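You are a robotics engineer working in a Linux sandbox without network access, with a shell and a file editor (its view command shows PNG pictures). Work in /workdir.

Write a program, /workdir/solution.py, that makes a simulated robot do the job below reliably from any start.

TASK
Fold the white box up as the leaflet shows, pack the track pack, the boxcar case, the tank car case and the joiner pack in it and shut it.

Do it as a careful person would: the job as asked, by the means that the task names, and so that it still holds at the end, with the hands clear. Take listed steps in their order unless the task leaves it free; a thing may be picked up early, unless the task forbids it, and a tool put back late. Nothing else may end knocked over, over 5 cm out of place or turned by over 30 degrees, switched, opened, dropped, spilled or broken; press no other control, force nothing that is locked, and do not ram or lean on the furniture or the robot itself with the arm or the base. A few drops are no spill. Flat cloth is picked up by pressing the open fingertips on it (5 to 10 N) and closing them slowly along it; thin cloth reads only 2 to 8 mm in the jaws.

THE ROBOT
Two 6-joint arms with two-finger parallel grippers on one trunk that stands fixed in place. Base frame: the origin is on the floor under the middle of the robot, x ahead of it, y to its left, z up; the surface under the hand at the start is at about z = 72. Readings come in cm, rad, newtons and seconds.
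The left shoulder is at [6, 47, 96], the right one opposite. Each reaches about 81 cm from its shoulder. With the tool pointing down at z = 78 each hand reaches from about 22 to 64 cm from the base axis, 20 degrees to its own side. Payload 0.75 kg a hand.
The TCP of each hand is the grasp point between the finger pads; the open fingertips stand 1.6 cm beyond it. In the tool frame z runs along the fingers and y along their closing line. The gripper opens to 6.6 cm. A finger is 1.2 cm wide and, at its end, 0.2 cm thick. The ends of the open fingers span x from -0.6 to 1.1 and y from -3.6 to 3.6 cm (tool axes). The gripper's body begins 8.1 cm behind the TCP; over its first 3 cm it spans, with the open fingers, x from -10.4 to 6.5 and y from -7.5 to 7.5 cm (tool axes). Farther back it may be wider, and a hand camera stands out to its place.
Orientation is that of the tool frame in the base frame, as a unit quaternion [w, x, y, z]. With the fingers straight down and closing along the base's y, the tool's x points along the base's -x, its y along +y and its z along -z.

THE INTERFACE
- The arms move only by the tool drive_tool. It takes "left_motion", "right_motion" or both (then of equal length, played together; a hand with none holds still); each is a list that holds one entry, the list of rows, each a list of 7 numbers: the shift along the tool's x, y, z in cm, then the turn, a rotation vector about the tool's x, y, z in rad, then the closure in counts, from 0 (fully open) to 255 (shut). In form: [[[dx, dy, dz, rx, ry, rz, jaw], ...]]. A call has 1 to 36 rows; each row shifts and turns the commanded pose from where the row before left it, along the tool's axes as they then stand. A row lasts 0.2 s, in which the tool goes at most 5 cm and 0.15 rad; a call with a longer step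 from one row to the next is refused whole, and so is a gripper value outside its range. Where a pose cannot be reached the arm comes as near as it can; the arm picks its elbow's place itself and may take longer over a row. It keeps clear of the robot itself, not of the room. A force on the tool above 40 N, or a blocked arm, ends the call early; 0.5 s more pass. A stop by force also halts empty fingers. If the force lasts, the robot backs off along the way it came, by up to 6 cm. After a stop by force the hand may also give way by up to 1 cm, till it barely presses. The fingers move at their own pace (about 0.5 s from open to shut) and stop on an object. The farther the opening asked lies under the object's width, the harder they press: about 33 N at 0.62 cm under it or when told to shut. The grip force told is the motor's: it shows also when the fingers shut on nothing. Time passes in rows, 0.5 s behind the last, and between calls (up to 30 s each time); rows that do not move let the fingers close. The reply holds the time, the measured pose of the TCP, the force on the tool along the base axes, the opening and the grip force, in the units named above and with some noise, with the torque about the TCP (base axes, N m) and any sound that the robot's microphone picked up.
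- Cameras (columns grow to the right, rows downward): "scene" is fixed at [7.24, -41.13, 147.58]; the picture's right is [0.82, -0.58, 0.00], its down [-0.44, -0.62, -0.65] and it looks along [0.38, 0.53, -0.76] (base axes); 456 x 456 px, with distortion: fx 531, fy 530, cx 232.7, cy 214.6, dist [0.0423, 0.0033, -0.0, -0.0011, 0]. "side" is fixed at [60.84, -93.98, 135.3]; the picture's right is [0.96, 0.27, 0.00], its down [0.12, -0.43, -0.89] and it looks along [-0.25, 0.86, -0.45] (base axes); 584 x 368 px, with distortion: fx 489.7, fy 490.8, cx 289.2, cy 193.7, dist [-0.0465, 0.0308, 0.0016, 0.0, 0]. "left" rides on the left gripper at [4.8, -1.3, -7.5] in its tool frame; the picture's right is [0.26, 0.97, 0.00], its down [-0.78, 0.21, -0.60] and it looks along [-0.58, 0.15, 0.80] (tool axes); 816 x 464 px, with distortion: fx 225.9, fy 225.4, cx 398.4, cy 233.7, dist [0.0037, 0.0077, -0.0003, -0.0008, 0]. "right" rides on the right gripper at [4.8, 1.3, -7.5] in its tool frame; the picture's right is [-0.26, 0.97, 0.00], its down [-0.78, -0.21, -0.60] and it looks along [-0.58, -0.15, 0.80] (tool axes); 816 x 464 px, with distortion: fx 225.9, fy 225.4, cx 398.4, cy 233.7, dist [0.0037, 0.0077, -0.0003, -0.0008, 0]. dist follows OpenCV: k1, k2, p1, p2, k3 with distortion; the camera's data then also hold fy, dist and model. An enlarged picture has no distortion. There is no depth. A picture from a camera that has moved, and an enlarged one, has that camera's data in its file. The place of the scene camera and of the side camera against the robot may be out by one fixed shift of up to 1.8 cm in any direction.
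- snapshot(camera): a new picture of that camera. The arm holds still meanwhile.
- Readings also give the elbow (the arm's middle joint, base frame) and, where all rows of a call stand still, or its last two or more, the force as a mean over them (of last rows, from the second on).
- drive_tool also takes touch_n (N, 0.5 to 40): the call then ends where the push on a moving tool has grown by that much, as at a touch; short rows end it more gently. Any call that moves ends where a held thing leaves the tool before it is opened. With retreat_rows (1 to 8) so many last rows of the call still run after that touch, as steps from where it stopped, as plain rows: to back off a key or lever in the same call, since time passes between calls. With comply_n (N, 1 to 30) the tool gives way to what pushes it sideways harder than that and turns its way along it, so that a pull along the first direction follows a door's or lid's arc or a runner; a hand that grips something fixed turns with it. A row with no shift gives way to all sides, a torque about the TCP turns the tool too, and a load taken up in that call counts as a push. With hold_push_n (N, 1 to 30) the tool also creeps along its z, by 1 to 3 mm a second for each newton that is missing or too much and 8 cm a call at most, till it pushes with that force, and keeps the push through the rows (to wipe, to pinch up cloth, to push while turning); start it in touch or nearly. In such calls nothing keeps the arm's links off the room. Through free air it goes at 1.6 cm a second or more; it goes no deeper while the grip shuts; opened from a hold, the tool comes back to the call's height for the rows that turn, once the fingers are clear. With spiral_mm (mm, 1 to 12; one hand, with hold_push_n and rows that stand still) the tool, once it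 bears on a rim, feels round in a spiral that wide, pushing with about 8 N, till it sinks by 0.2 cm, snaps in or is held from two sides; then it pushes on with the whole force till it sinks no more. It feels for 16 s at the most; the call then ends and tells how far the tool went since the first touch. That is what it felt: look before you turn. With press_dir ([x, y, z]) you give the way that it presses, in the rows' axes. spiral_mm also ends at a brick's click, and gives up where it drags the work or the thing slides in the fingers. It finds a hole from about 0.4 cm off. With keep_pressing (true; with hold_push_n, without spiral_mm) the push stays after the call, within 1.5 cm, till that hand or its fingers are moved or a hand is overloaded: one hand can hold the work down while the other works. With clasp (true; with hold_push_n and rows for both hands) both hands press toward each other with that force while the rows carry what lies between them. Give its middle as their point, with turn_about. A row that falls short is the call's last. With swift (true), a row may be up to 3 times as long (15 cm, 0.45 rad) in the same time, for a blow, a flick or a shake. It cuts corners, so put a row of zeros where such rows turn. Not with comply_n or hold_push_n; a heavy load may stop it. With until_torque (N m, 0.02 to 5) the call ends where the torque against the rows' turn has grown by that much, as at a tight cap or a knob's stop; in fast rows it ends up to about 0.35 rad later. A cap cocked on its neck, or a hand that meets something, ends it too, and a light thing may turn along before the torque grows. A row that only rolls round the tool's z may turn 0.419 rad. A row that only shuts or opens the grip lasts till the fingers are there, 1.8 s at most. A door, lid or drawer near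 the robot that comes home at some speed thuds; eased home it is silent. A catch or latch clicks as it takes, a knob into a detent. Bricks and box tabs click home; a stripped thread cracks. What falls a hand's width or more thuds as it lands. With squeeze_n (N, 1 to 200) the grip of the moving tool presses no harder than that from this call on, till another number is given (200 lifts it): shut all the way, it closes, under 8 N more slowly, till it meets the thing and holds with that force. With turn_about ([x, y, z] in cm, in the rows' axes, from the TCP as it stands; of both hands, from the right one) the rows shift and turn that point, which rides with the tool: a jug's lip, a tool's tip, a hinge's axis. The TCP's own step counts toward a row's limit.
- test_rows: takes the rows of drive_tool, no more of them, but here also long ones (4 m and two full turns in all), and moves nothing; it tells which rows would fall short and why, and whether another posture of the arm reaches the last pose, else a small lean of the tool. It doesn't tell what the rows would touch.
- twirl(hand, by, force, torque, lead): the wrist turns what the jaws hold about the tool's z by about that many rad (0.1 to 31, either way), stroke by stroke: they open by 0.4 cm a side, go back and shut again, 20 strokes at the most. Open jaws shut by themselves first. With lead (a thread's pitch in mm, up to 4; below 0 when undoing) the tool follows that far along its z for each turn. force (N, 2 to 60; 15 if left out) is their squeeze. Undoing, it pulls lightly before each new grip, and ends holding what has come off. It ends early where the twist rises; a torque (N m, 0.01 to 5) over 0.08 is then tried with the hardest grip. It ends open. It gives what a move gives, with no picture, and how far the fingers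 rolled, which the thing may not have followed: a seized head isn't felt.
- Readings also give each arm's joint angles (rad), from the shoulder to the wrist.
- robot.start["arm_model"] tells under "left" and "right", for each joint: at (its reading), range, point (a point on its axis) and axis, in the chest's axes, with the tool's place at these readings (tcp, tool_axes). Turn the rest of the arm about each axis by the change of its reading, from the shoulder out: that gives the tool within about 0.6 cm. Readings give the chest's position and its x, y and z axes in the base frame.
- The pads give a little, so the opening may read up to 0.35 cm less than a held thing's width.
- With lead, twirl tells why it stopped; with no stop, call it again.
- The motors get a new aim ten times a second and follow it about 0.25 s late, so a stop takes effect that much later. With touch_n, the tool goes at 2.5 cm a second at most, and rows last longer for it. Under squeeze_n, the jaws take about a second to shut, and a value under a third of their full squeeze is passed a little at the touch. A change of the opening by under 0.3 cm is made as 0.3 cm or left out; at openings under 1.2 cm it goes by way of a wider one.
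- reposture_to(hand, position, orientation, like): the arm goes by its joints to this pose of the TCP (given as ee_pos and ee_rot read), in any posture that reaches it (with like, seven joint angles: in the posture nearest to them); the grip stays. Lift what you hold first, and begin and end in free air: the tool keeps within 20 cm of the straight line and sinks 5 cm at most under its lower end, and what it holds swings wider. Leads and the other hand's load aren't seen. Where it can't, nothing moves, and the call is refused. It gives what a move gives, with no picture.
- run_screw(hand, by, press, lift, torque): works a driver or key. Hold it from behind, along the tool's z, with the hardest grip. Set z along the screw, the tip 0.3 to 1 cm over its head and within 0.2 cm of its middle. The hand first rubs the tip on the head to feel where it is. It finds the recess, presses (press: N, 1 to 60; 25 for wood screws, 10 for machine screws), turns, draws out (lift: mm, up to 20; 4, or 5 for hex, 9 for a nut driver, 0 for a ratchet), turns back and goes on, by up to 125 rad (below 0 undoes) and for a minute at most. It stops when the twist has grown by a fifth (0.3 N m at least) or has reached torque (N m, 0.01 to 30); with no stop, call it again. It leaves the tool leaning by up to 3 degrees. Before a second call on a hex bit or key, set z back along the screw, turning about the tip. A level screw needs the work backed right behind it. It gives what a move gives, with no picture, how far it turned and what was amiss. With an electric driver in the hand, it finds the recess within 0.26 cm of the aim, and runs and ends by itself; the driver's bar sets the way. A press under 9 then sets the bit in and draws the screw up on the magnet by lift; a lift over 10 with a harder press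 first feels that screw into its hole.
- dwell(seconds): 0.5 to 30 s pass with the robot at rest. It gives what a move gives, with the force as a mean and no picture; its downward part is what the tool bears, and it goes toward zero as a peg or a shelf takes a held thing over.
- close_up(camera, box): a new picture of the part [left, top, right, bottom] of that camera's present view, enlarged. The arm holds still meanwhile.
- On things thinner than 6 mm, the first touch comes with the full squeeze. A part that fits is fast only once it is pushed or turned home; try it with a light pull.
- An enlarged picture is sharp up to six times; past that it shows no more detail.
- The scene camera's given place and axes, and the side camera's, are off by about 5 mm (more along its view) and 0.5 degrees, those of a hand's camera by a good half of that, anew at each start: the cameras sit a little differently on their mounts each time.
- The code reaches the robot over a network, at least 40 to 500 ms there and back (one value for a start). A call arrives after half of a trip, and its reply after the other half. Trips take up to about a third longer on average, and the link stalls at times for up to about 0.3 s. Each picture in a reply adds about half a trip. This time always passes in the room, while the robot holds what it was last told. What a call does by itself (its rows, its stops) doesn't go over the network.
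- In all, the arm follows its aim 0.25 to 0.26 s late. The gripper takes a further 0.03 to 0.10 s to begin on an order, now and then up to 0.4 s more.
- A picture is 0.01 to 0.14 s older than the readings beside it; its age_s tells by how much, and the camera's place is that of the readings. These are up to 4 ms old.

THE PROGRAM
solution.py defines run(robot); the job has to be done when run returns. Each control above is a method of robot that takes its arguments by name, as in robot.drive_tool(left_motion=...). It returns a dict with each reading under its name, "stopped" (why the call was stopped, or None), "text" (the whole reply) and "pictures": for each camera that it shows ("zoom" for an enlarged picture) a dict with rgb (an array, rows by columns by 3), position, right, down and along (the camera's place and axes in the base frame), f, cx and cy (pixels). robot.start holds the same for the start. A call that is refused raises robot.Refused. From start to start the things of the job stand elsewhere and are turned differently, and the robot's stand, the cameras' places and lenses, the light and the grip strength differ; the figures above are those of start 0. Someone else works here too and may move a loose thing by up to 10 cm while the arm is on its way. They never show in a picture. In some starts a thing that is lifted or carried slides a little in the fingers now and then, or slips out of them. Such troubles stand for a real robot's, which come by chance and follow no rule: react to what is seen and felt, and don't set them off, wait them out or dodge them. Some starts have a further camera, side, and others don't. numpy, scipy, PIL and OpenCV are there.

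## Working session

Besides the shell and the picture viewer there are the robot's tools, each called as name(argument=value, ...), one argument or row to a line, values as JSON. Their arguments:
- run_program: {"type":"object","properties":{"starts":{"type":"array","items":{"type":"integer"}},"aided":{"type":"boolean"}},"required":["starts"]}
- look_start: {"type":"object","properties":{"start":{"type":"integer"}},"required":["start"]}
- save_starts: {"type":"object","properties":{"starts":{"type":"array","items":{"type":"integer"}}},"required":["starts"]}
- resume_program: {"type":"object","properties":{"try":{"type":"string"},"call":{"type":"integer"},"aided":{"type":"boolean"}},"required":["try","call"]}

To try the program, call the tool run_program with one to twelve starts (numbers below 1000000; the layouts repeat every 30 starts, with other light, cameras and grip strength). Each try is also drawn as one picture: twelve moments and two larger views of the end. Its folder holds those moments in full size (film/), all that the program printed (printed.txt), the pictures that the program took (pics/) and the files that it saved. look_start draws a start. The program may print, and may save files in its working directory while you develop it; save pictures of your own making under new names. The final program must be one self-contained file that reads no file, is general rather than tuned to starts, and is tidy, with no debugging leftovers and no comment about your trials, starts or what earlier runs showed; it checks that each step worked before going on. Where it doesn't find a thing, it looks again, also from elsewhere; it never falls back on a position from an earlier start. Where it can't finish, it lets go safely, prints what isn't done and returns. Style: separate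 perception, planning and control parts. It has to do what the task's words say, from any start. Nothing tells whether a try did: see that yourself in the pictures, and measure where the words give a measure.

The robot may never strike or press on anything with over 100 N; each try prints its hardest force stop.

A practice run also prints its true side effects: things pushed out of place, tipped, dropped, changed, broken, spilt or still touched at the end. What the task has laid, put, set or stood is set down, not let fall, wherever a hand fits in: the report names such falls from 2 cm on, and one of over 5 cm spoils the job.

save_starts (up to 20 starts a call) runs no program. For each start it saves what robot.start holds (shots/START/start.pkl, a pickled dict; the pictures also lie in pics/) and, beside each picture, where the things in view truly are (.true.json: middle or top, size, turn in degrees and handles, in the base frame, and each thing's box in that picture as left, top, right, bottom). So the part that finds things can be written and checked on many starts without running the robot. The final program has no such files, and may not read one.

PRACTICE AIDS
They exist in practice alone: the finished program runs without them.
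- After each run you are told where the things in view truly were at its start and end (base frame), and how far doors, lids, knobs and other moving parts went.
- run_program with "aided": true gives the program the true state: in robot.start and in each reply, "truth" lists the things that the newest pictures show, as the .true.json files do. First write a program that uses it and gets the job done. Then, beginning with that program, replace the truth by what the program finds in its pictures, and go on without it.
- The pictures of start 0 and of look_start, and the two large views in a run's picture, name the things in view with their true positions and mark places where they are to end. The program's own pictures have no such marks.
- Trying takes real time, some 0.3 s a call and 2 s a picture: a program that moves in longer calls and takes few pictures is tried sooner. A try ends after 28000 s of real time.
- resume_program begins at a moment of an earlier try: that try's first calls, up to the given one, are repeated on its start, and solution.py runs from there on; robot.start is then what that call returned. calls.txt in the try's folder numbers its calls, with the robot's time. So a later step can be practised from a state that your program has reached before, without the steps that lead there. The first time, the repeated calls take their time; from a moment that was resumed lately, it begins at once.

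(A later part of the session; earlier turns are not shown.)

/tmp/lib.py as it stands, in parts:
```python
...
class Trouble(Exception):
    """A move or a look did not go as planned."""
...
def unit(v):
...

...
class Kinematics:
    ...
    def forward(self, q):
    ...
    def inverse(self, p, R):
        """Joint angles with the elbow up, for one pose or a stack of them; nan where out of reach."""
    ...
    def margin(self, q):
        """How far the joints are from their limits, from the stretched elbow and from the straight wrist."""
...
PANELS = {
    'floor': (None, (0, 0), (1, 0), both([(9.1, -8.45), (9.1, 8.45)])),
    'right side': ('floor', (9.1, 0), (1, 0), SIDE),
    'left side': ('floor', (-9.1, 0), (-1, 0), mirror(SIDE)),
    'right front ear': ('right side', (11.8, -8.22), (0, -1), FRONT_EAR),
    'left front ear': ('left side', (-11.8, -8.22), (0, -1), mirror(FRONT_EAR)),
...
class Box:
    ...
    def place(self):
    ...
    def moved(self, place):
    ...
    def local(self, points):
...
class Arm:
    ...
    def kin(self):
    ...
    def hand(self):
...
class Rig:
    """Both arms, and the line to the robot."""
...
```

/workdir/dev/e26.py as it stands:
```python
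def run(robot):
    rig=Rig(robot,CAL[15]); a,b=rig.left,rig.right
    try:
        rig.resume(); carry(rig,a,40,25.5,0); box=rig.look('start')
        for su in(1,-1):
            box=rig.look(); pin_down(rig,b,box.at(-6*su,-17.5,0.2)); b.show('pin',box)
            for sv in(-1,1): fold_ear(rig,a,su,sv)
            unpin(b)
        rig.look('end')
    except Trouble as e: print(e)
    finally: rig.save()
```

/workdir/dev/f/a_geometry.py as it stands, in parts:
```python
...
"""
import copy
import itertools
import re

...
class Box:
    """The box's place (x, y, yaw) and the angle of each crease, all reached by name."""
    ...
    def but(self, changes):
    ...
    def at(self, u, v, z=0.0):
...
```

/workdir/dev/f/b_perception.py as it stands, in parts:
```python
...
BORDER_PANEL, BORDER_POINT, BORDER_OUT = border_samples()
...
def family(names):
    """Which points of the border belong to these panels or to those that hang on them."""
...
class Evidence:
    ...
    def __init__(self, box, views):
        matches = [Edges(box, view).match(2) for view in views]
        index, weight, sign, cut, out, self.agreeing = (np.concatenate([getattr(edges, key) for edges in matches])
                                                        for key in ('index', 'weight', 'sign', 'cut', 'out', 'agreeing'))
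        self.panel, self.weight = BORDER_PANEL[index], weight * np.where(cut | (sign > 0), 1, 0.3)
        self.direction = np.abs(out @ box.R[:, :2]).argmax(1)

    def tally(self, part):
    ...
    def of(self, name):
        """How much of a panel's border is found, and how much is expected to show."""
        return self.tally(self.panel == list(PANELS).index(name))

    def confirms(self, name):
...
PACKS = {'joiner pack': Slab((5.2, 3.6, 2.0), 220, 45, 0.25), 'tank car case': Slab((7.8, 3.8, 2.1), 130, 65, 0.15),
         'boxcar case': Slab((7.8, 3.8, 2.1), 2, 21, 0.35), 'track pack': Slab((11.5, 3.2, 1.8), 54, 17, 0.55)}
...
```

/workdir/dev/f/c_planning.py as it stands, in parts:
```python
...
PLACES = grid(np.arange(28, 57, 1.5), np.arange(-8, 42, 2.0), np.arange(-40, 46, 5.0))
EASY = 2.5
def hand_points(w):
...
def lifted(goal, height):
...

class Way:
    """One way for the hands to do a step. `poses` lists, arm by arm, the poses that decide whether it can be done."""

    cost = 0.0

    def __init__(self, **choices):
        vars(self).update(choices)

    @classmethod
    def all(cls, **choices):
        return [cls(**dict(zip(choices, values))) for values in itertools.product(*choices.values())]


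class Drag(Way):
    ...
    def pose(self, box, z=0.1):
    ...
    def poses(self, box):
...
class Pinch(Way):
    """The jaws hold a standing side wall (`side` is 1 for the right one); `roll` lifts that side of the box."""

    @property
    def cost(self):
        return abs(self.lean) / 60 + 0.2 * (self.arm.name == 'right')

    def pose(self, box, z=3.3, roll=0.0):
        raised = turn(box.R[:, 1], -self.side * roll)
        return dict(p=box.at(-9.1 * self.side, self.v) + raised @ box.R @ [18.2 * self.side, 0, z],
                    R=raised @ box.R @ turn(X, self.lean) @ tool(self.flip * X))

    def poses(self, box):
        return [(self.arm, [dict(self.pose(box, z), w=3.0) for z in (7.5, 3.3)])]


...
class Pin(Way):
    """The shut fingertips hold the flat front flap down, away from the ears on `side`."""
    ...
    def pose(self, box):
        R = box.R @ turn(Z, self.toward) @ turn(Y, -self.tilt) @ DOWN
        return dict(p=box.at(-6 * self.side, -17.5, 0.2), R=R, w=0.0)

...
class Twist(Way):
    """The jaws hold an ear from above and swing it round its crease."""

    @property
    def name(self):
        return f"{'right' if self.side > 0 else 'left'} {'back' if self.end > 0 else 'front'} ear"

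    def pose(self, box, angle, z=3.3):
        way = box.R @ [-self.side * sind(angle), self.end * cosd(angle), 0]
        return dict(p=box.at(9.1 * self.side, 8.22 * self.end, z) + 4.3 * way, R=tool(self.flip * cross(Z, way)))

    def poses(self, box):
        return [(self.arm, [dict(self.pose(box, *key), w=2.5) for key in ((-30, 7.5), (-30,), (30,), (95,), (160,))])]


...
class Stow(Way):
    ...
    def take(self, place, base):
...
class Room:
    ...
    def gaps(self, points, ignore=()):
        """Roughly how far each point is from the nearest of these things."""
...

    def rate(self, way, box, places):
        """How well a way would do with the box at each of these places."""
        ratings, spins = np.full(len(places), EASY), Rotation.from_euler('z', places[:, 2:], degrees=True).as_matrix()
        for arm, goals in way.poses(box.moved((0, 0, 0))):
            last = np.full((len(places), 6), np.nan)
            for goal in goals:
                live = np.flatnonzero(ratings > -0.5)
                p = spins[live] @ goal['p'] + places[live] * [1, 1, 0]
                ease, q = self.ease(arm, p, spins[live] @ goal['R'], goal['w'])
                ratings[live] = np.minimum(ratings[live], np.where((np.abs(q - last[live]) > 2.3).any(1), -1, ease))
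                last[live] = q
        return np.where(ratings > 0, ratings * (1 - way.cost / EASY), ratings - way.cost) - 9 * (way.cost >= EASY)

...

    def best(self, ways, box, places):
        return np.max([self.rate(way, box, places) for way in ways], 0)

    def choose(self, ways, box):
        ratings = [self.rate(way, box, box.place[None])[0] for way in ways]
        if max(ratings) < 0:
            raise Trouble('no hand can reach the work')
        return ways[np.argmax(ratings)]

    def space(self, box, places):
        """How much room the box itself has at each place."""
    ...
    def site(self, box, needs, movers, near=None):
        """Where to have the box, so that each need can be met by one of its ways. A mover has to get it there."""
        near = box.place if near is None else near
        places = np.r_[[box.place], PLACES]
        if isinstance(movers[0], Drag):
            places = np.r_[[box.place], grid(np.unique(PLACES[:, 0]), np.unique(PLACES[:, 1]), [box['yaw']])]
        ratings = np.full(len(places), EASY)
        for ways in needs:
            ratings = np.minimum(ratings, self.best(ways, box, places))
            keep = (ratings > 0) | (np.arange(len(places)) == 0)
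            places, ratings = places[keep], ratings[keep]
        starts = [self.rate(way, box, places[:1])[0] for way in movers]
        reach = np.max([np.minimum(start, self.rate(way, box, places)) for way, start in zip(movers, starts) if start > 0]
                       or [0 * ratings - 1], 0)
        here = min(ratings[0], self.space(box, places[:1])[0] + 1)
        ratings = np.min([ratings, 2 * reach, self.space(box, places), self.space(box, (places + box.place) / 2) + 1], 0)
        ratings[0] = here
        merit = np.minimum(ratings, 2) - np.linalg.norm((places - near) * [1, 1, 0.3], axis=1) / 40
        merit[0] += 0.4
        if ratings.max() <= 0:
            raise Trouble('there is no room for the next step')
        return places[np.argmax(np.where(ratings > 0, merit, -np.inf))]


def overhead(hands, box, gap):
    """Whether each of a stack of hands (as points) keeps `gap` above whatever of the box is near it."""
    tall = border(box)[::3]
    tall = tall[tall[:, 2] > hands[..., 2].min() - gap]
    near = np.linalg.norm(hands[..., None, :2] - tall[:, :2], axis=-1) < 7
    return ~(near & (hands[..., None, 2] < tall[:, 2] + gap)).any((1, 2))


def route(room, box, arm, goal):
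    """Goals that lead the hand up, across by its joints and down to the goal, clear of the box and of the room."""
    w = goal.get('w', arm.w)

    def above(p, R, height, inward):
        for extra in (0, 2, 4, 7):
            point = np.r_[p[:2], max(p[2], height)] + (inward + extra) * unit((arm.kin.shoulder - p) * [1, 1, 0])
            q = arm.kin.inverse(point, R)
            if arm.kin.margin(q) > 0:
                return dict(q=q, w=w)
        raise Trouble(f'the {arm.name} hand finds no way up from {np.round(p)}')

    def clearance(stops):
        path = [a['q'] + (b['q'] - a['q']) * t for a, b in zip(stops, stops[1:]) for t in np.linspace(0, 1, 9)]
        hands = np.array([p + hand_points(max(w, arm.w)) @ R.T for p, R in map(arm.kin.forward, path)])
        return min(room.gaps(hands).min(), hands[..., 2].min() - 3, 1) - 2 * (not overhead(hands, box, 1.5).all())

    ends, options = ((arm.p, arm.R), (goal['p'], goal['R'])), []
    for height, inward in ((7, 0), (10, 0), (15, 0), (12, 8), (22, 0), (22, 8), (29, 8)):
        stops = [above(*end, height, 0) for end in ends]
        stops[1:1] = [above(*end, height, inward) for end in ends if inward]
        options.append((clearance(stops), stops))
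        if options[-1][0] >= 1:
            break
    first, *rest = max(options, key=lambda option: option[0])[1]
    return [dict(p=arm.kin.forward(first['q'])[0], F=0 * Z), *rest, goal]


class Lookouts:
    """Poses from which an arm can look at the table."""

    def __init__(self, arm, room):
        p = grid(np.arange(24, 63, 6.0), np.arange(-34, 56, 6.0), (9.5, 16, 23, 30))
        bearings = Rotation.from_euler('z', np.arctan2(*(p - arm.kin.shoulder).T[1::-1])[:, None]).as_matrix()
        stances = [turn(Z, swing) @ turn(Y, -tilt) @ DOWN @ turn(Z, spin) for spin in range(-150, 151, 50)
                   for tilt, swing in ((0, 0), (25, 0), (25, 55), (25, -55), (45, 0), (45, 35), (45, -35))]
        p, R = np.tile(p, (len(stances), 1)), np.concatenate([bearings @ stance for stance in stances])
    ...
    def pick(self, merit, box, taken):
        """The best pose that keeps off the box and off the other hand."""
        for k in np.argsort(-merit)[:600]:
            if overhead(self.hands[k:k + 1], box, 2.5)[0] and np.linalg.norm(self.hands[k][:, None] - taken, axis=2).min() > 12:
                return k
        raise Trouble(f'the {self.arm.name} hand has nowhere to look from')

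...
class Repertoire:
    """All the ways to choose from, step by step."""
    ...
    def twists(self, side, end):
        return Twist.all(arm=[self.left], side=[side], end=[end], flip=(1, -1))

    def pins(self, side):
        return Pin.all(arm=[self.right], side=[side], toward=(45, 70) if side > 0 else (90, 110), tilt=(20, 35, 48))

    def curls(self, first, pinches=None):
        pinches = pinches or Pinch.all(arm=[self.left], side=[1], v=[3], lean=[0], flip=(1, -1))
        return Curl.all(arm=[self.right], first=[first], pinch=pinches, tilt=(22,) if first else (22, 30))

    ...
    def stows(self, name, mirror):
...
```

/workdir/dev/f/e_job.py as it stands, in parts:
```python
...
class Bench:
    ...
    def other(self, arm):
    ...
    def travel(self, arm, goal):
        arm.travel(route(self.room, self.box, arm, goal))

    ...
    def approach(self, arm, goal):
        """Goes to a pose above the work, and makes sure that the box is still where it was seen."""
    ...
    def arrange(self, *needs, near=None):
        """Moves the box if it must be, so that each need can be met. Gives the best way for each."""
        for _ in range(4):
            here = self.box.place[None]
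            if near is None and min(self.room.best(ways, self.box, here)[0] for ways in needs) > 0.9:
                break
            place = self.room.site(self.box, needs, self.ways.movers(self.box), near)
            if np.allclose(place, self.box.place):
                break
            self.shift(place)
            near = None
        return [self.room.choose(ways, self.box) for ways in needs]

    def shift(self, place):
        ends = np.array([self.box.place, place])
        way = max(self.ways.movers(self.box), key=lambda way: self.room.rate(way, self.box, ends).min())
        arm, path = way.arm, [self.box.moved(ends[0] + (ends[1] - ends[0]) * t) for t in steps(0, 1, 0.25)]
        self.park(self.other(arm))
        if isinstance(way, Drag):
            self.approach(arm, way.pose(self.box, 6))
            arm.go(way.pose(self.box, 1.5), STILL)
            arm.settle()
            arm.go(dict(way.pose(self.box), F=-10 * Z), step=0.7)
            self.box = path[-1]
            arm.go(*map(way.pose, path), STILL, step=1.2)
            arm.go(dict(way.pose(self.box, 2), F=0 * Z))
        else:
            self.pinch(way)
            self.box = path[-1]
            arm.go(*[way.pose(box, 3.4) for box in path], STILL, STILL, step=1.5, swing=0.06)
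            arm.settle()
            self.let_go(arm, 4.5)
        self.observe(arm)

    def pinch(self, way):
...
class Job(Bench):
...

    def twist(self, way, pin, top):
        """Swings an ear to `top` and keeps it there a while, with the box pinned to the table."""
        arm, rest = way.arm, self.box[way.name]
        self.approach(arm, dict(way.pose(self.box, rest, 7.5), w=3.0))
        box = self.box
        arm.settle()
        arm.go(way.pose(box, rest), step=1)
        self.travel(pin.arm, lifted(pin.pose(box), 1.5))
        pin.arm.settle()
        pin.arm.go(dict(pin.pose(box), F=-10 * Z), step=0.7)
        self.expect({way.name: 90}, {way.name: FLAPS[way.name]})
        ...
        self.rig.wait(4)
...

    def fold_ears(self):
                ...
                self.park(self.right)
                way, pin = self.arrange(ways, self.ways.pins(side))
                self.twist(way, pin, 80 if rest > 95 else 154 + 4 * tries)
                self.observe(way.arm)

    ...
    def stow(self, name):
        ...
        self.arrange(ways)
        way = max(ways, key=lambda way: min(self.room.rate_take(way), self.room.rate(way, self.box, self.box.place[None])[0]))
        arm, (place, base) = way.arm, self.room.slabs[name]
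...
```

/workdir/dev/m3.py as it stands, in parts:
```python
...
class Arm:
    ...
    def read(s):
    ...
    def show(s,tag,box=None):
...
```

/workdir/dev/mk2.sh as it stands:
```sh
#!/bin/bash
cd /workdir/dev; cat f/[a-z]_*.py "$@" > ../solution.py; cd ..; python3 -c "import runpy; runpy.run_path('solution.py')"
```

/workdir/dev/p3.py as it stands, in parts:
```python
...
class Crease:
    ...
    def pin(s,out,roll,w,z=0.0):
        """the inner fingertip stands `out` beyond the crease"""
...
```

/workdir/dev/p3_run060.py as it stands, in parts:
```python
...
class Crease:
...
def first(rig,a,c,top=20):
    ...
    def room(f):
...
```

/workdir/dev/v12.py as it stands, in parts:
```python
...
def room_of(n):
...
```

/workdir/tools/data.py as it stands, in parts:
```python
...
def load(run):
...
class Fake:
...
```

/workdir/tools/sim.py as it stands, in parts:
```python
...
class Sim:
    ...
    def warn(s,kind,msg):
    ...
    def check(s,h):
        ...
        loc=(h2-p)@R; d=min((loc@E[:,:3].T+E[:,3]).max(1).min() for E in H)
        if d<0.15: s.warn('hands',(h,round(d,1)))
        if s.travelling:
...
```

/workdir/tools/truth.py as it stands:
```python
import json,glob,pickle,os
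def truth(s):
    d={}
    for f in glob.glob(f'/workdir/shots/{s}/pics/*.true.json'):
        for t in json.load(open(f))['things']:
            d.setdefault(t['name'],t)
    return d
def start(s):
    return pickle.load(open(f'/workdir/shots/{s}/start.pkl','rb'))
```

```bash
cd /workdir; python3 - <<'EOF'
p='dev/f/b_perception.py'; s=open(p).read()
s=s.replace('''        """How much of a panel's border is found, and how much is expected to show."""
        return self.tally(self.panel == list(PANELS).index(name))
''','''        """How much is found of the borders that move with a crease, and how much of them is expected to show."""
        return self.tally(family([name])[self.index])
''').replace('''        index, weight, sign, cut, out, self.agreeing = (np.concatenate([getattr(edges, key) for edges in matches])
                                                        for key in ('index', 'weight', 'sign', 'cut', 'out', 'agreeing'))
        self.panel, self.weight = BORDER_PANEL[index], weight * np.where(cut | (sign > 0), 1, 0.3)
''','''        self.index, weight, sign, cut, out, self.agreeing = (
            np.concatenate([getattr(edges, key) for edges in matches])
            for key in ('index', 'weight', 'sign', 'cut', 'out', 'agreeing'))
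        self.weight = weight * np.where(cut | (sign > 0), 1, 0.3)
''')
open(p,'w').write(s)
p='dev/f/c_planning.py'; s=open(p).read()
a=s.index('    def rate(self'); b=s.index('    def best(self')
s=s[:a]+'''    def rate(self, way, places, paths, ignore=()):
        """How well a way would do with the frame of its paths at each of these places."""
        ratings = np.full(len(places), EASY if way.cost < EASY else -1)
        spins = Rotation.from_euler('z', places[:, 2:], degrees=True).as_matrix()
        for arm, goals in paths:
            last = np.full((len(places), 6), np.nan)
            for goal in goals:
                live = np.flatnonzero(ratings > -0.5)
                p = spins[live] @ goal['p'] + places[live] * [1, 1, 0]
                ease, q = self.ease(arm, p, spins[live] @ goal['R'], goal['w'], ignore)
                ratings[live] = np.minimum(ratings[live], np.where((np.abs(q - last[live]) > 2.3).any(1), -1, ease))
                last[live] = q
        return np.where(ratings > 0, ratings * (1 - way.cost / EASY), ratings - way.cost)

    def fitness(self, way, box, places=None):
        """How well a way would do with the box at each of these places, or where it is."""
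        ratings = self.rate(way, box.place[None] if places is None else places, way.poses(box.moved((0, 0, 0))))
        return ratings[0] if places is None else ratings

    def rate_take(self, way):
        """How well a way of stowing can take its pack from where it lies."""
        goals = [lifted(way.take(*self.slabs[way.name]), z) for z in (0, 3, 6, way.CARRY)]
        return self.rate(way, np.zeros((1, 3)), [(way.arm, goals)], (way.name, 'board'))[0]

'''+s[b:]
s=s.replace("np.max([self.rate(way, box, places) for way in ways], 0)","np.max([self.fitness(way, box, places) for way in ways], 0)")
s=s.replace("def best(self, ways, box, places):","def best(self, ways, box, places=None):")
s=s.replace("[self.rate(way, box, box.place[None])[0] for way in ways]","[self.fitness(way, box) for way in ways]")
s=s.replace("[self.rate(way, box, places[:1])[0] for way in movers]","[self.fitness(way, box) for way in movers]").replace("np.minimum(start, self.rate(way, box, places))","np.minimum(start, self.fitness(way, box, places))")
a=s.index('def route('); b=s.index('class Lookouts')
s=s[:a]+'''def apart(hands, other):
    """How far each of a stack of hands (as points) is from another hand."""
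    return np.linalg.norm(hands[..., None, :] - other, axis=-1).min((1, 2)) - 4


def route(room, box, arm, goal, other):
    """Goals that lead the hand up, across by its joints and down to the goal, clear of the room, box and other hand."""
    w, middle = goal.get('w', arm.w), np.array([35, 28 if arm.name == 'left' else -24])

    def above(p, R, height, inward):
        for extra in (0, 2, 4, 7, 11):
            point = np.r_[p[:2] + inward * (middle - p[:2]), max(p[2], height)] + extra * unit(arm.kin.shoulder - p)
            q = arm.kin.inverse(point, R)
            if arm.kin.margin(q) > -0.02:
                return [dict(q=q, w=w)]
        return []

    def clearance(stops):
        path = [a['q'] + (b['q'] - a['q']) * t for a, b in zip(stops, stops[1:]) for t in np.linspace(0, 1, 9)]
        hands = np.array([p + hand_points(max(w, arm.w)) @ R.T for p, R in map(arm.kin.forward, path)])
        gap = min(room.gaps(hands).min(), hands[..., 2].min() - 3, apart(hands, other).min(), 1.5)
        return gap - 2 * (not overhead(hands, box, 1.5).all())

    ends, options = ((arm.p, arm.R), (goal['p'], goal['R'])), []
    for height, inward in (7, 0), (10, 0), (15, 0), (12, 0.4), (22, 0), (22, 0.4), (22, 0.8), (29, 0.4), (29, 0.8):
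        stops = above(*ends[0], height, 0) + above(*ends[1], height, 0)
        if len(stops) == 2:
            stops[1:1] = [stop for end in ends if inward for stop in above(*end, height, inward)]
            options.append((clearance(stops) - 0.01 * len(options), stops))
            if options[-1][0] > 1.2:
                break
    if not options:
        raise Trouble(f'the {arm.name} hand finds no way to {np.round(goal["p"])}')
    first, *rest = max(options, key=lambda option: option[0])[1]
    return [dict(p=arm.kin.forward(first['q'])[0], F=0 * Z), *rest, goal]


'''+s[b:]
s=s.replace("np.linalg.norm(self.hands[k][:, None] - taken, axis=2).min() > 12","apart(self.hands[k:k + 1], taken)[0] > 8")
open(p,'w').write(s)
p='dev/f/e_job.py'; s=open(p).read()
s=s.replace("route(self.room, self.box, arm, goal))","route(self.room, self.box, arm, goal, self.other(arm).hand()))")
s=s.replace('''            here = self.box.place[None]
            if near is None and min(self.room.best(ways, self.box, here)[0] for ways in needs) > 0.9:''','''            if near is None and min(self.room.best(ways, self.box) for ways in needs) > 0.9:''')
s=s.replace("self.room.rate(way, self.box, ends).min()","self.room.fitness(way, self.box, ends).min()").replace("self.room.rate(way, self.box, self.box.place[None])[0]","self.room.fitness(way, self.box)")
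open(p,'w').write(s)
p='tools/sim.py'; s=open(p).read()
s=s.replace("s.warn('hands',(h,round(d,1)))","s.warn('hands',(h,round(d,1),s.travelling,s.job.box.local(p).round(),R[:,0].round(1)))")
open(p,'w').write(s)
EOF
cut -c1-200 /tmp/mock/a.txt | tail -8; (timeout 500 python3 tools/sim.py 28 > /tmp/mock/a.txt 2>&1 &); timeout 400 python3 tools/sim.py 2 2>&1 | cut -c1-200; sleep 20; cut -c1-200 /tmp/mock/a.txt
```

```text
   !! survey0 room left -1.0 [42. 56. 26.]
   !! survey0 room left -2.0 [43. 55. 26.]
   !! survey0 room left -2.6 [45. 54. 26.]
   obs raise_flapleft side left 4 13.3s [45.6 18.9 31.1] {'x': -0.0, 'y': 0.0, 'yaw': 0.0, 'left side': -0.1, 'left front ear': 0.2, 'left back ear': -0.3}
   !! fold_ears hands left -0.5
   !! fold_front hands left 0.1
undone [] robot 2002 calls 526 pics 153 cpu 146
LAYOUT 20
LAYOUT 2
Traceback (most recent call last):
  File "/tmp/lib.py", line 1351, in aims
    q = self.solve(self.p + (p - self.p) * t, self.R @ rotation(twist * t))
  File "/tmp/lib.py", line 1322, in solve
    raise Trouble(f'the {self.name} hand cannot reach {np.round(p, 1)}')
Trouble: the right hand cannot reach [ 52.8 -10.2   4.5]
   obs raise_flapleft side left 2 1.9s [39.8 28.7 25. ] {'x': -0.0, 'y': -0.0, 'yaw': -0.0, 'left side': -2.2}
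Trying to fold the ears in: the box is no longer where it was
   !! fold_ears hands left -0.8 False [ -6. -11.   3.] [-0.6  0.8 -0. ]
   !! fold_front hands left 0.1 False [9. 3. 3.] [0.1 1.  0. ]
Trying to pack the box: the right hand cannot reach [ 52.8 -10.2   4.5]
LAYOUT 28
   obs raise_flapleft side left 4 10.7s [45.6 18.9 31.1] {'x': -0.0, 'y': 0.0, 'yaw': 0.0, 'left side': -0.1, 'left front ear': 0.2, 'left back ear': -0.3}
   !! fold_ears hands left -0.5 False [ -5. -10.   3.] [-0.9  0.4 -0. ]
   !! fold_front hands left 0.1 False [9. 3. 3.] [-0.1  1.  -0. ]
undone [] robot 2009 calls 527 pics 153 cpu 181
   room 6 25.9 25.9 80.5 80.5 [69.02 34.   -0.5 ] [69.6 30.   2.5]
   !! fold_ears hands left -0.5
   !! fold_front hands left 0.1
   obs shut left 4 14.9s [36.  14.4  8.9] {'x': 0.0, 'y': -0.1, 'yaw': -0.0, 'back wall': 1.2, 'lid': -0.1}
undone [] robot 1945 calls 521 pics 156 cpu 202
```

```bash
cd /workdir; python3 - <<'EOF'
p='dev/f/c_planning.py'; s=open(p).read()
s=s.replace('''class Way:
''','''def apart(hands, other):
    """Roughly how far each of a stack of hands (as points) is from another hand."""
    return np.linalg.norm(hands[..., None, :] - other, axis=-1).min((1, 2)) - 4


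def crowding(goals, other):
    """By how much a hand at any of these goals comes too near to the other hand at its goal."""
    hands = np.array([goal['p'] + hand_points(goal.get('w', 0)) @ goal['R'].T for goal in [other, *goals]])
    return max(0, 1.5 - apart(hands[1:], hands[0]).min())


class Way:
''',1)
a=s.index('def apart(',s.index('def overhead')); b=s.index('def route(')
s=s[:a]+s[b:]
s=s.replace("return dict(p=box.at(-6 * self.side, -17.5, 0.2), R=R, w=0.0)","return dict(p=box.at(-7.2 * self.side, -17.8, 0.2), R=R, w=0.0)")
s=s.replace('''    """The jaws hold an ear from above and swing it round its crease."""

''','''    """The jaws hold an ear from above and swing it round its crease, while the other hand pins the box."""

    @functools.cached_property
    def cost(self):
        return self.pin.cost + crowding([self.pose(Box(), angle) for angle in range(-30, 161, 10)], self.pin.pose(Box()))

''')
s=s.replace('''        return [(self.arm, [dict(self.pose(box, *key), w=2.5) for key in ((-30, 7.5), (-30,), (30,), (95,), (160,))])]
''','''        swing = [dict(self.pose(box, *key), w=2.5) for key in ((-33, 7.5), (-33,), (30,), (95,), (164,))]
        return [(self.arm, swing), *self.pin.poses(box)]
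''')
s=s.replace('''    @property
    def cost(self):
        return abs(self.tilt - 22) / 15 + self.pinch.cost
''','''    @functools.cached_property
    def cost(self):
        near = crowding([self.pose(Box(), key) for key in self.RISE + self.OVER], self.pinch.pose(Box()))
        return abs(self.tilt - 22) / 15 + self.pinch.cost + near / 2
''')
s=s.replace('''        return Twist.all(arm=[self.left], side=[side], end=[end], flip=(1, -1))

    def pins(self, side):
        return Pin.all(arm=[self.right], side=[side], toward=(45, 70) if side > 0 else (90, 110), tilt=(20, 35, 48))
''','''        pins = Pin.all(arm=[self.right], side=[side], toward=(45, 70) if side > 0 else (60, 85, 110), tilt=(20, 35, 48))
        return Twist.all(arm=[self.left], side=[side], end=[end], flip=(1, -1), pin=pins)
''')
s=s.replace("side=[1], v=[3], lean=[0], flip=(1, -1))","side=[1], v=(3, 5), lean=[0], flip=(1, -1))")
open(p,'w').write(s)
p='dev/f/a_geometry.py'; s=open(p).read(); s=s.replace("import copy\n","import copy\nimport functools\n"); open(p,'w').write(s)
p='dev/f/e_job.py'; s=open(p).read()
s=s.replace("def twist(self, way, pin, top):","def twist(self, way, top):").replace("arm, rest = way.arm, self.box[way.name]\n        self.approach(arm, dict(way.pose(self.box, rest","arm, pin, rest = way.arm, way.pin, self.box[way.name]\n        self.approach(arm, dict(way.pose(self.box, rest")
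s=s.replace("way, pin = self.arrange(ways, self.ways.pins(side))","way, = self.arrange(ways)").replace("self.twist(way, pin, ","self.twist(way, ")
open(p,'w').write(s)
EOF
cat > dev/v13.py <<'EOF'
import sys; sys.path.insert(0,'/workdir/dev')
from v12 import *
rig=Rig(Fake(start(0))); rep=Repertoire(*rig.arms)
print([(w.flip,w.pin.toward,w.pin.tilt,round(w.cost,1)) for w in rep.twists(-1,-1)]); print([(w.flip,w.pin.toward,w.pin.tilt,round(w.cost,1)) for w in rep.twists(1,-1)]); print([(w.pinch.flip,w.pinch.v,w.tilt,round(w.cost,1)) for w in rep.curls(False)])
for n in range(30):
    room,box=room_of(n); box=box.but({**dict.fromkeys(PANELS,90),'back wall':37,'lid':8,'lid flap':50}); line='%2d'%n
    ok=PLACES[room.space(box,PLACES)>0.5]
    for name in PACKS:
        rated=[(room.rate_take(w),w) for w in rep.stows(name,1)]; good={}
        for r,w in sorted(rated,key=lambda t:t[0]):
            if r>0: good[w.arm,w.lean,w.flip]=r,w
        both=np.max([np.minimum(r,room.fitness(w,box,ok)) for r,w in good.values()] or [0*ok[:,0]-1],0)
        line+=' | %s %s take %.1f both %.1f n%d'%(name[:4],room.slabs[name][0].round().astype(int),max(r for r,_ in rated),both.max(),(both>0.6).sum())
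    print(line,flush=True)
EOF
python3 dev/v13.py
```

```text
[(1, 60, 20, np.float64(3.7)), (1, 60, 35, np.float64(3.5)), (1, 60, 48, np.float64(3.5)), (1, 85, 20, np.float64(5.3)), (1, 85, 35, np.float64(4.2)), (1, 85, 48, np.float64(3.1)), (1, 110, 20, np.float64(4.2)), (1, 110, 35, np.float64(4.6)), (1, 110, 48, np.float64(2.6)), (-1, 60, 20, np.float64(3.4)), (-1, 60, 35, np.float64(2.7)), (-1, 60, 48, np.float64(1.4)), (-1, 85, 20, np.float64(2.3)), (-1, 85, 35, np.float64(0.7)), (-1, 85, 48, 0.5), (-1, 110, 20, np.float64(3.8)), (-1, 110, 35, np.float64(1.3)), (-1, 110, 48, 0.5)]
[(1, 45, 20, np.float64(4.3)), (1, 45, 35, np.float64(4.3)), (1, 45, 48, np.float64(2.1)), (1, 70, 20, np.float64(4.2)), (1, 70, 35, np.float64(4.6)), (1, 70, 48, np.float64(2.6)), (-1, 45, 20, np.float64(4.5)), (-1, 45, 35, np.float64(1.0)), (-1, 45, 48, 0.5), (-1, 70, 20, np.float64(3.8)), (-1, 70, 35, np.float64(1.3)), (-1, 70, 48, 0.5)]
[(1, 3, 22, np.float64(1.7)), (1, 3, 30, np.float64(2.0)), (-1, 3, 22, np.float64(1.4)), (-1, 3, 30, np.float64(1.2)), (1, 5, 22, np.float64(1.7)), (1, 5, 30, np.float64(1.6)), (-1, 5, 22, np.float64(0.6)), (-1, 5, 30, np.float64(0.6))]
 0 | join [  54  -15 -102] take 2.3 both 2.2 n205 | tank [  40  -13 -100] take 1.9 both 1.9 n608 | boxc [ 33 -12 -93] take 1.9 both 1.9 n4020 | trac [ 47 -14 -94] take 2.1 both 2.0 n567
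 1 | join [ 45 -17 -70] take 2.5 both 2.5 n510 | tank [ 32 -23 -68] take 1.9 both 1.9 n1046 | boxc [ 26 -26 -61] take 1.8 both 1.8 n1242 | trac [ 39 -20 -62] take 2.2 both 2.2 n1038
 2 | join [  54  -10 -110] take 1.8 both 0.7 n3 | tank [  40   -7 -108] take 1.9 both 1.8 n3315 | boxc [  33   -6 -101] take 1.9 both 1.8 n3315 | trac [  47   -9 -102] take 2.2 both 1.7 n119
 3 | join [  54   -6 -105] take 1.0 both -11.0 n0 | tank [  41   -4 -103] take 2.0 both 1.7 n3502 | boxc [ 34  -3 -96] take 2.0 both 1.9 n3628 | trac [ 48  -5 -97] take 2.0 both 1.6 n22
 4 | join [ 54 -11 -91] take 2.2 both 2.2 n149 | tank [ 40 -12 -89] take 1.8 both 1.8 n475 | boxc [ 33 -13 -82] take 1.8 both 1.8 n4765 | trac [ 46 -12 -83] take 2.2 both 2.2 n464
 5 | join [ 32 -12 108] take 2.5 both 2.2 n65 | tank [ 44  -6 110] take 1.9 both 1.9 n3001 | boxc [ 51  -4 117] take 0.9 both 0.9 n2948 | trac [ 38  -9 116] take 2.1 both 1.9 n2795
 6 | join [ 36 -16 124] take 2.5 both 2.1 n135 | tank [ 46  -6 126] take 1.6 both 1.6 n2496 | boxc [ 52  -2 133] take 1.3 both 1.3 n2445 | trac [ 41 -11 132] take 2.2 both 2.1 n2290
 7 | join [ 33 -16  77] take 2.5 both 2.3 n405 | tank [ 47 -17  79] take 1.8 both 1.8 n879 | boxc [ 54 -18  86] take 1.8 both 1.8 n1061 | trac [ 40 -16  85] take 2.1 both 2.1 n910
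 8 | join [ 39 -14  64] take 2.5 both 2.5 n368 | tank [ 52 -19  66] take 1.9 both 1.9 n800 | boxc [ 59 -21  73] take 1.8 both 1.8 n933 | trac [ 46 -16  72] take 2.1 both 2.1 n723
 9 | join [  53  -12 -100] take 2.2 both 2.0 n84 | tank [ 39 -11 -98] take 1.9 both 1.8 n3794 | boxc [ 32 -10 -91] take 1.9 both 1.8 n3949 | trac [ 46 -11 -92] take 2.2 both 2.1 n378
10 | join [  59  -23 -100] take 2.3 both 2.3 n898 | tank [ 45 -22 -98] take 1.9 both 1.9 n1367 | boxc [ 38 -22 -91] take 1.9 both 1.9 n1620 | trac [ 52 -23 -92] take 2.1 both 2.1 n1479
11 | join [ 31  -7 109] take 2.5 both 1.3 n2179 | tank [ 44  -1 111] take 1.8 both 1.8 n2179 | boxc [ 50   2 118] take 1.6 both 1.6 n2179 | trac [ 37  -4 117] take 2.2 both 2.0 n2026
12 | join [50 -3 -8] take 2.2 both 2.2 n67 | tank [ 49 -17  -6] take 1.8 both 1.8 n211 | boxc [ 49 -24   1] take 1.8 both 1.8 n297 | trac [ 49 -10   0] take 2.0 both 2.0 n254
13 | join [42 -5 62] take 2.5 both 2.0 n3679 | tank [ 55 -11  64] take 1.8 both 1.6 n32 | boxc [ 61 -13  71] take 1.0 both 1.0 n72 | trac [48 -8 70] take 2.0 both 1.7 n56
14 | join [35  0 65] take 2.5 both 2.5 n1815 | tank [48 -4 67] take 1.9 both 1.7 n20 | boxc [55 -7 74] take 1.7 both 1.4 n18 | trac [42 -2 73] take 2.0 both 1.7 n1687
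15 | join [ 49 -19 -99] take 2.5 both 2.3 n550 | tank [ 36 -18 -97] take 1.9 both 1.9 n1049 | boxc [ 28 -18 -90] take 1.9 both 1.9 n1264 | trac [ 42 -18 -91] take 2.1 both 2.1 n1111
16 | join [ 62  -6 -96] take 0.1 both -11.6 n0 | tank [ 48  -6 -94] take 1.8 both 1.5 n20 | boxc [ 42  -6 -87] take 1.9 both 1.7 n3312 | trac [ 56  -6 -88] take 0.8 both 0.7 n20
17 | join [52  2  1] take 1.2 both 1.2 n2858 | tank [ 54 -12   3] take 1.8 both 1.5 n7 | boxc [ 55 -19  10] take 1.9 both 1.4 n7 | trac [53 -5  9] take 1.7 both 0.8 n4
18 | join [ 46  -2 -65] take 2.3 both 2.0 n3271 | tank [ 34 -10 -63] take 1.9 both 1.8 n3268 | boxc [ 28 -13 -56] take 1.9 both 1.8 n3271 | trac [ 40  -6 -57] take 2.2 both 1.7 n3072
19 | join [ 34 -16 113] take 2.5 both 2.2 n177 | tank [ 46  -9 115] take 1.9 both 1.9 n453 | boxc [ 52  -6 122] take 0.9 both 0.9 n139 | trac [ 40 -12 121] take 2.1 both 2.0 n3422
20 | join [43 -4 64] take 2.1 both 2.1 n4040 | tank [56 -9 66] take 1.6 both 1.6 n172 | boxc [ 63 -11  73] take 0.4 both 0.4 n0 | trac [50 -6 72] take 2.0 both 1.7 n109
21 | join [ 39 -12 110] take 2.5 both 1.4 n38 | tank [ 52  -6 112] take 1.0 both 1.0 n210 | boxc [ 58  -3 119] take -3.3 both -1.0 n0 | trac [ 46  -9 118] take 2.1 both 2.0 n3900
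22 | join [  62  -12 -114] take 0.5 both -11.5 n0 | tank [  48   -7 -112] take 1.7 both 0.9 n2 | boxc [  42   -5 -105] take 1.8 both 1.3 n2832 | trac [  55  -10 -106] take 1.7 both 0.9 n5
23 | join [ 61 -16 -99] take 1.5 both 1.5 n103 | tank [ 47 -15 -97] take 1.9 both 1.8 n385 | boxc [ 40 -15 -90] take 1.9 both 1.9 n561 | trac [ 54 -15 -91] take 2.0 both 2.0 n566
24 | join [ 44 -27  91] take 2.5 both 2.5 n1191 | tank [ 58 -25  93] take 1.9 both 1.9 n1658 | boxc [ 65 -24 100] take 0.7 both 0.7 n1297 | trac [ 51 -26  99] take 2.2 both 2.2 n2126
25 | join [ 33 -12  80] take 2.5 both 2.2 n3332 | tank [ 47 -13  82] take 1.9 both 1.9 n580 | boxc [ 54 -14  89] take 1.8 both 1.8 n696 | trac [ 40 -13  88] take 2.1 both 2.0 n528
26 | join [ 44 -26  99] take 2.5 both 2.5 n1081 | tank [ 58 -22 101] take 1.7 both 1.7 n1566 | boxc [ 65 -20 108] take 0.3 both 0.3 n0 | trac [ 51 -24 107] take 2.2 both 2.2 n2013
27 | join [  52  -13 -101] take 2.3 both 2.2 n137 | tank [ 38 -12 -99] take 1.9 both 1.8 n4308 | boxc [ 31 -11 -92] take 1.9 both 1.9 n4591 | trac [ 45 -12 -93] take 2.1 both 2.0 n441
28 | join [ 57 -18 -86] take 2.3 both 2.3 n539 | tank [ 44 -20 -84] take 1.9 both 1.9 n965 | boxc [ 37 -22 -77] take 1.9 both 1.9 n1263 | trac [ 50 -19 -78] take 2.2 both 2.2 n1321
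29 | join [34  1 41] take 2.5 both 2.5 n3445 | tank [45 -9 43] take 1.8 both 0.2 n0 | boxc [ 50 -14  50] take 1.8 both 0.4 n0 | trac [40 -4 49] take 2.1 both 1.1 n3538
```

```bash
cd /workdir; (timeout 500 python3 tools/sim.py 13 > /tmp/mock/a.txt 2>&1 &); timeout 400 python3 tools/sim.py 0 -v 2>&1 | grep -v "^   obs" | cut -c1-200; sleep 15; cut -c1-200 /tmp/mock/a.txt; dev/mk2.sh hook.py hy.py; python3 tools/smoke.py 70 | head -8
```

```text
LAYOUT 0
survey0 robot 221 cpu 30 [40.8 17.1 -6.9]
raise_flapright side robot 215 cpu 8 [40.6 16.9 -7.8]
raise_flapleft side robot 132 cpu 7 [41.  16.5 -7.8]
Traceback (most recent call last):
  File "/tmp/lib.py", line 1766, in fold_ears
    way, = self.arrange(ways)
           ~~~~~~~~~~~~^^^^^^
  File "/tmp/lib.py", line 1591, in arrange
    place = self.room.site(self.box, needs, self.ways.movers(self.box), near)
  File "/tmp/lib.py", line 1107, in site
    raise Trouble('there is no room for the next step')
Trouble: there is no room for the next step
   shift [41.  16.5 -7.8] [40. 26. -5.]
fold_ears robot 178 cpu 6 [39.3 24.7 -5.1]
Traceback (most recent call last):
  File "/tmp/lib.py", line 1766, in fold_ears
    way, = self.arrange(ways)
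           ~~~~~~~~~~~~^^^^^^
  File "/tmp/lib.py", line 1591, in arrange
    place = self.room.site(self.box, needs, self.ways.movers(self.box), near)
  File "/tmp/lib.py", line 1107, in site
    raise Trouble('there is no room for the next step')
Trouble: there is no room for the next step
Trying to fold the ears in: there is no room for the next step
fold_ears robot 0 cpu 1 [39.2 24.3 -4.2]
Traceback (most recent call last):
  File "/tmp/lib.py", line 1766, in fold_ears
    way, = self.arrange(ways)
           ~~~~~~~~~~~~^^^^^^
  File "/tmp/lib.py", line 1591, in arrange
    place = self.room.site(self.box, needs, self.ways.movers(self.box), near)
  File "/tmp/lib.py", line 1107, in site
    raise Trouble('there is no room for the next step')
Trouble: there is no room for the next step
Traceback (most recent call last):
  File "/tmp/lib.py", line 1591, in arrange
    place = self.room.site(self.box, needs, self.ways.movers(self.box), near)
  File "/tmp/lib.py", line 1107, in site
    raise Trouble('there is no room for the next step')
Trouble: there is no room for the next step
Trying to fold the ears in: there is no room for the next step
fold_ears robot 0 cpu 1 [38.9 23.6 -4.4]
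LAYOUT 13
Traceback (most recent call last):
  File "/tmp/lib.py", line 1591, in arrange
    place = self.room.site(self.box, needs, self.ways.movers(self.box), near)
  File "/tmp/lib.py", line 1107, in site
    raise Trouble('there is no room for the next step')
Trouble: there is no room for the next step
   obs raise_flapright side left 2 1.9s [43.8 29.6 -8.8] {'x': -0.3, 'y': -0.1, 'yaw': -0.1, 'right side': 15.1, 'right front ear': 3.7, 'right back ear': -1.1}
Trying to fold the ears in: there is no room for the next step
Trying to fold the ears in: there is no room for the next step
CRASH
#60 t227 survey [36.18 12.97 11.87] [36.1 13.2 12. ] edge 21.1 wall 76.5 [63.43  8.   -2.  ] {'boar': [39.0, -18.3, -3.0], 'join': [49.4, -19.1, 80.0], 'tank': [35.5, -18.2, 82.8], 'boxc': [28.5, -17.8, -90.3], 'trac': [42.6, -18.6, -91.5]}
#60 t227 == raise_flap right side
#70 t262 lift rs l 0 1 False
#75 t271 lift rs l 0 1 False
#80 t280 lift rs l 0 1 False
#85 t294 obs 0 l 2 cpu1  x 36.2(-0.0) y 13.0(+0.1) yaw 11.9(-0.0) rs -0.0(+0.1)  
#92 t311 lift rs l 0 1 False
```

```bash
cd /workdir; grep -n -i -B1 -A12 "def ear" dev/e26.py dev/p3.py | head -50; cat > /tmp/h.py <<'EOF'
import sys; sys.path.insert(0,'/workdir/tools')
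from sim import *
def dense(w):
    P=hand_points(w); out=[]
    for idx in (range(6),range(6,12),range(12,22),range(22,30)):
        Q=P[list(idx)]; out+=[a+(b-a)*t for a,b in itertools.combinations(Q,2) for t in np.linspace(0,1,7)]
    return np.array(out)
from scipy.spatial import cKDTree
def dist(a,b): return cKDTree(a['p']+dense(a.get('w',0))@a['R'].T).query(b['p']+dense(b.get('w',0))@b['R'].T)[0].min()
d=load('062_start6'); r=d['log'][382]['reply']
g={}
for h in('left','right'):
    R=Rotation.from_quat(np.roll(r[h+'_ee_rot'],-1)).as_matrix(); g[h]=dict(p=np.array(r[h+'_ee_pos'])+1.6*R[:,2],R=R)
print('trip',dist(g['left'],g['right']),g,r['text'][:600])
rig=Rig(Fake(start(0))); rep=Repertoire(*rig.arms)
for side in(-1,1):
  for w in rep.twists(side,-1):
    if w.flip==1: print(side,w.pin.toward,w.pin.tilt,round(min(dist(w.pose(Box(),a),w.pin.pose(Box())) for a in range(-30,161,10)),1),round(w.cost,1))
for w in rep.curls(False): print(w.pinch.flip,w.pinch.v,w.tilt,round(min(dist(w.pose(Box(),k),w.pinch.pose(Box())) for k in w.RISE+w.OVER),1),round(w.cost,1))
EOF
python3 /tmp/h.py
```

```text
dev/p3.py-101-def unpin(a): a.go(dict(F=0*Z),dict(p=a.p+6*Z))
dev/p3.py:102:def ear_pose(box,su,sv,angle,flip,r=4.3,z=3.3):
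dev/p3.py-103-    d=box.R@[-su*sind(angle),sv*cosd(angle),0]
dev/p3.py-104-    return dict(p=box.at(9.1*su,8.22*sv,z)+r*d,R=tool(flip*np.cross(Z,d)))
dev/p3.py-105-def fold_ear(rig,a,su,sv,top=158,hold=0):
dev/p3.py-106-    name=('right' if su>0 else 'left')+(' back' if sv>0 else ' front')+' ear'; box=rig.look(); rest=box.angles[name]
dev/p3.py-107-    flip=max((1,-1),key=lambda f:a.room([ear_pose(box,su,sv,t,f) for t in [rest,*steps(rest,top,10)]]))
dev/p3.py-108-    pose=lambda t,**k: ear_pose(box,su,sv,t,flip,**k)
dev/p3.py-109-    a.travel(**pose(rest,z=6.5),w=3.0,high=8); a.settle(); a.go(pose(rest),step=1); a.go(dict(w=0),{},squeeze_n=200); w=a.width
dev/p3.py-110-    a.go(*[pose(t) for t in steps(rest,top,7.5)],{},{},ang=0.14); a.show('  ear',box); t1=rig.look().angles[name]
dev/p3.py-111-    if hold: rig.wait(hold)
dev/p3.py-112-    a.go(*[pose(t) for t in steps(top,92,7.5)],dict(w=2.5),{},pose(92,z=7.5),ang=0.14)
dev/p3.py-113-    print(name,'flip',flip,'w',w,'top',t1,'rest',rig.look('after').angles[name])
dev/p3.py-114-def side_grip(box,roll=0,v=3,z=3.3,su=1):
trip 1.4927761012996839 {'left': {'p': array([27.99, 13.1 , 75.47]), 'R': array([[-0.07,  1.  , -0.  ],
       [ 1.  ,  0.07, -0.03],
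       [-0.03, -0.01, -1.  ]])}, 'right': {'p': array([42.95,  8.86, 72.62]), 'R': array([[-0.5 , -0.75,  0.42],
       [-0.63,  0.65,  0.41],
       [-0.59, -0.06, -0.81]])}} t: 1070.2
left_ee_pos: [28.0, 13.14, 77.07]
left_ee_rot: [0.007, 0.682, 0.731, -0.011]
left_force: [-4.0, 5.7, 1.1]
left_torque: [-0.2, -0.04, -0.05]
left_grip_width: 0.09
left_finger_force: 26.5
left_joint angles: [0.984, 0.511, 0.0, 1.895, 0.03, 0.717, -0.541]
left_elbow: [17.01, 30.5, 119.29]
left hand out of reach, approached as far as the arm can: row 3 (row 3: the arm would meet the other arm; short by 0.6 cm and 0.122 rad)
right_ee_pos: [42.28, 8.2, 73.91]
right_ee_rot: [0.292, -0.403, 0.861, 0.102]
right_force: [-3.1, -5.8, 16.2]
right_torque: [-0.16, 0.07, 0.0]
right_grip_width: 0.0
r
-1 60 20 0.3 3.7
-1 60 35 0.1 3.5
-1 60 48 0.7 3.5
-1 85 20 0.4 5.3
-1 85 35 0.6 4.2
-1 85 48 1.9 3.1
-1 110 20 0.2 4.2
-1 110 35 0.5 4.6
-1 110 48 2.5 2.6
1 45 20 0.3 4.3
1 45 35 0.4 4.3
1 45 48 3.3 2.1
1 70 20 0.2 4.2
1 70 35 0.5 4.6
1 70 48 2.5 2.6
1 3 22 0.8 1.7
1 3 30 1.1 2.0
-1 3 22 2.4 1.4
-1 3 30 3.5 1.2
1 5 22 1.6 1.7
1 5 30 2.9 1.6
-1 5 22 4.0 0.6
-1 5 30 5.0 0.6
```

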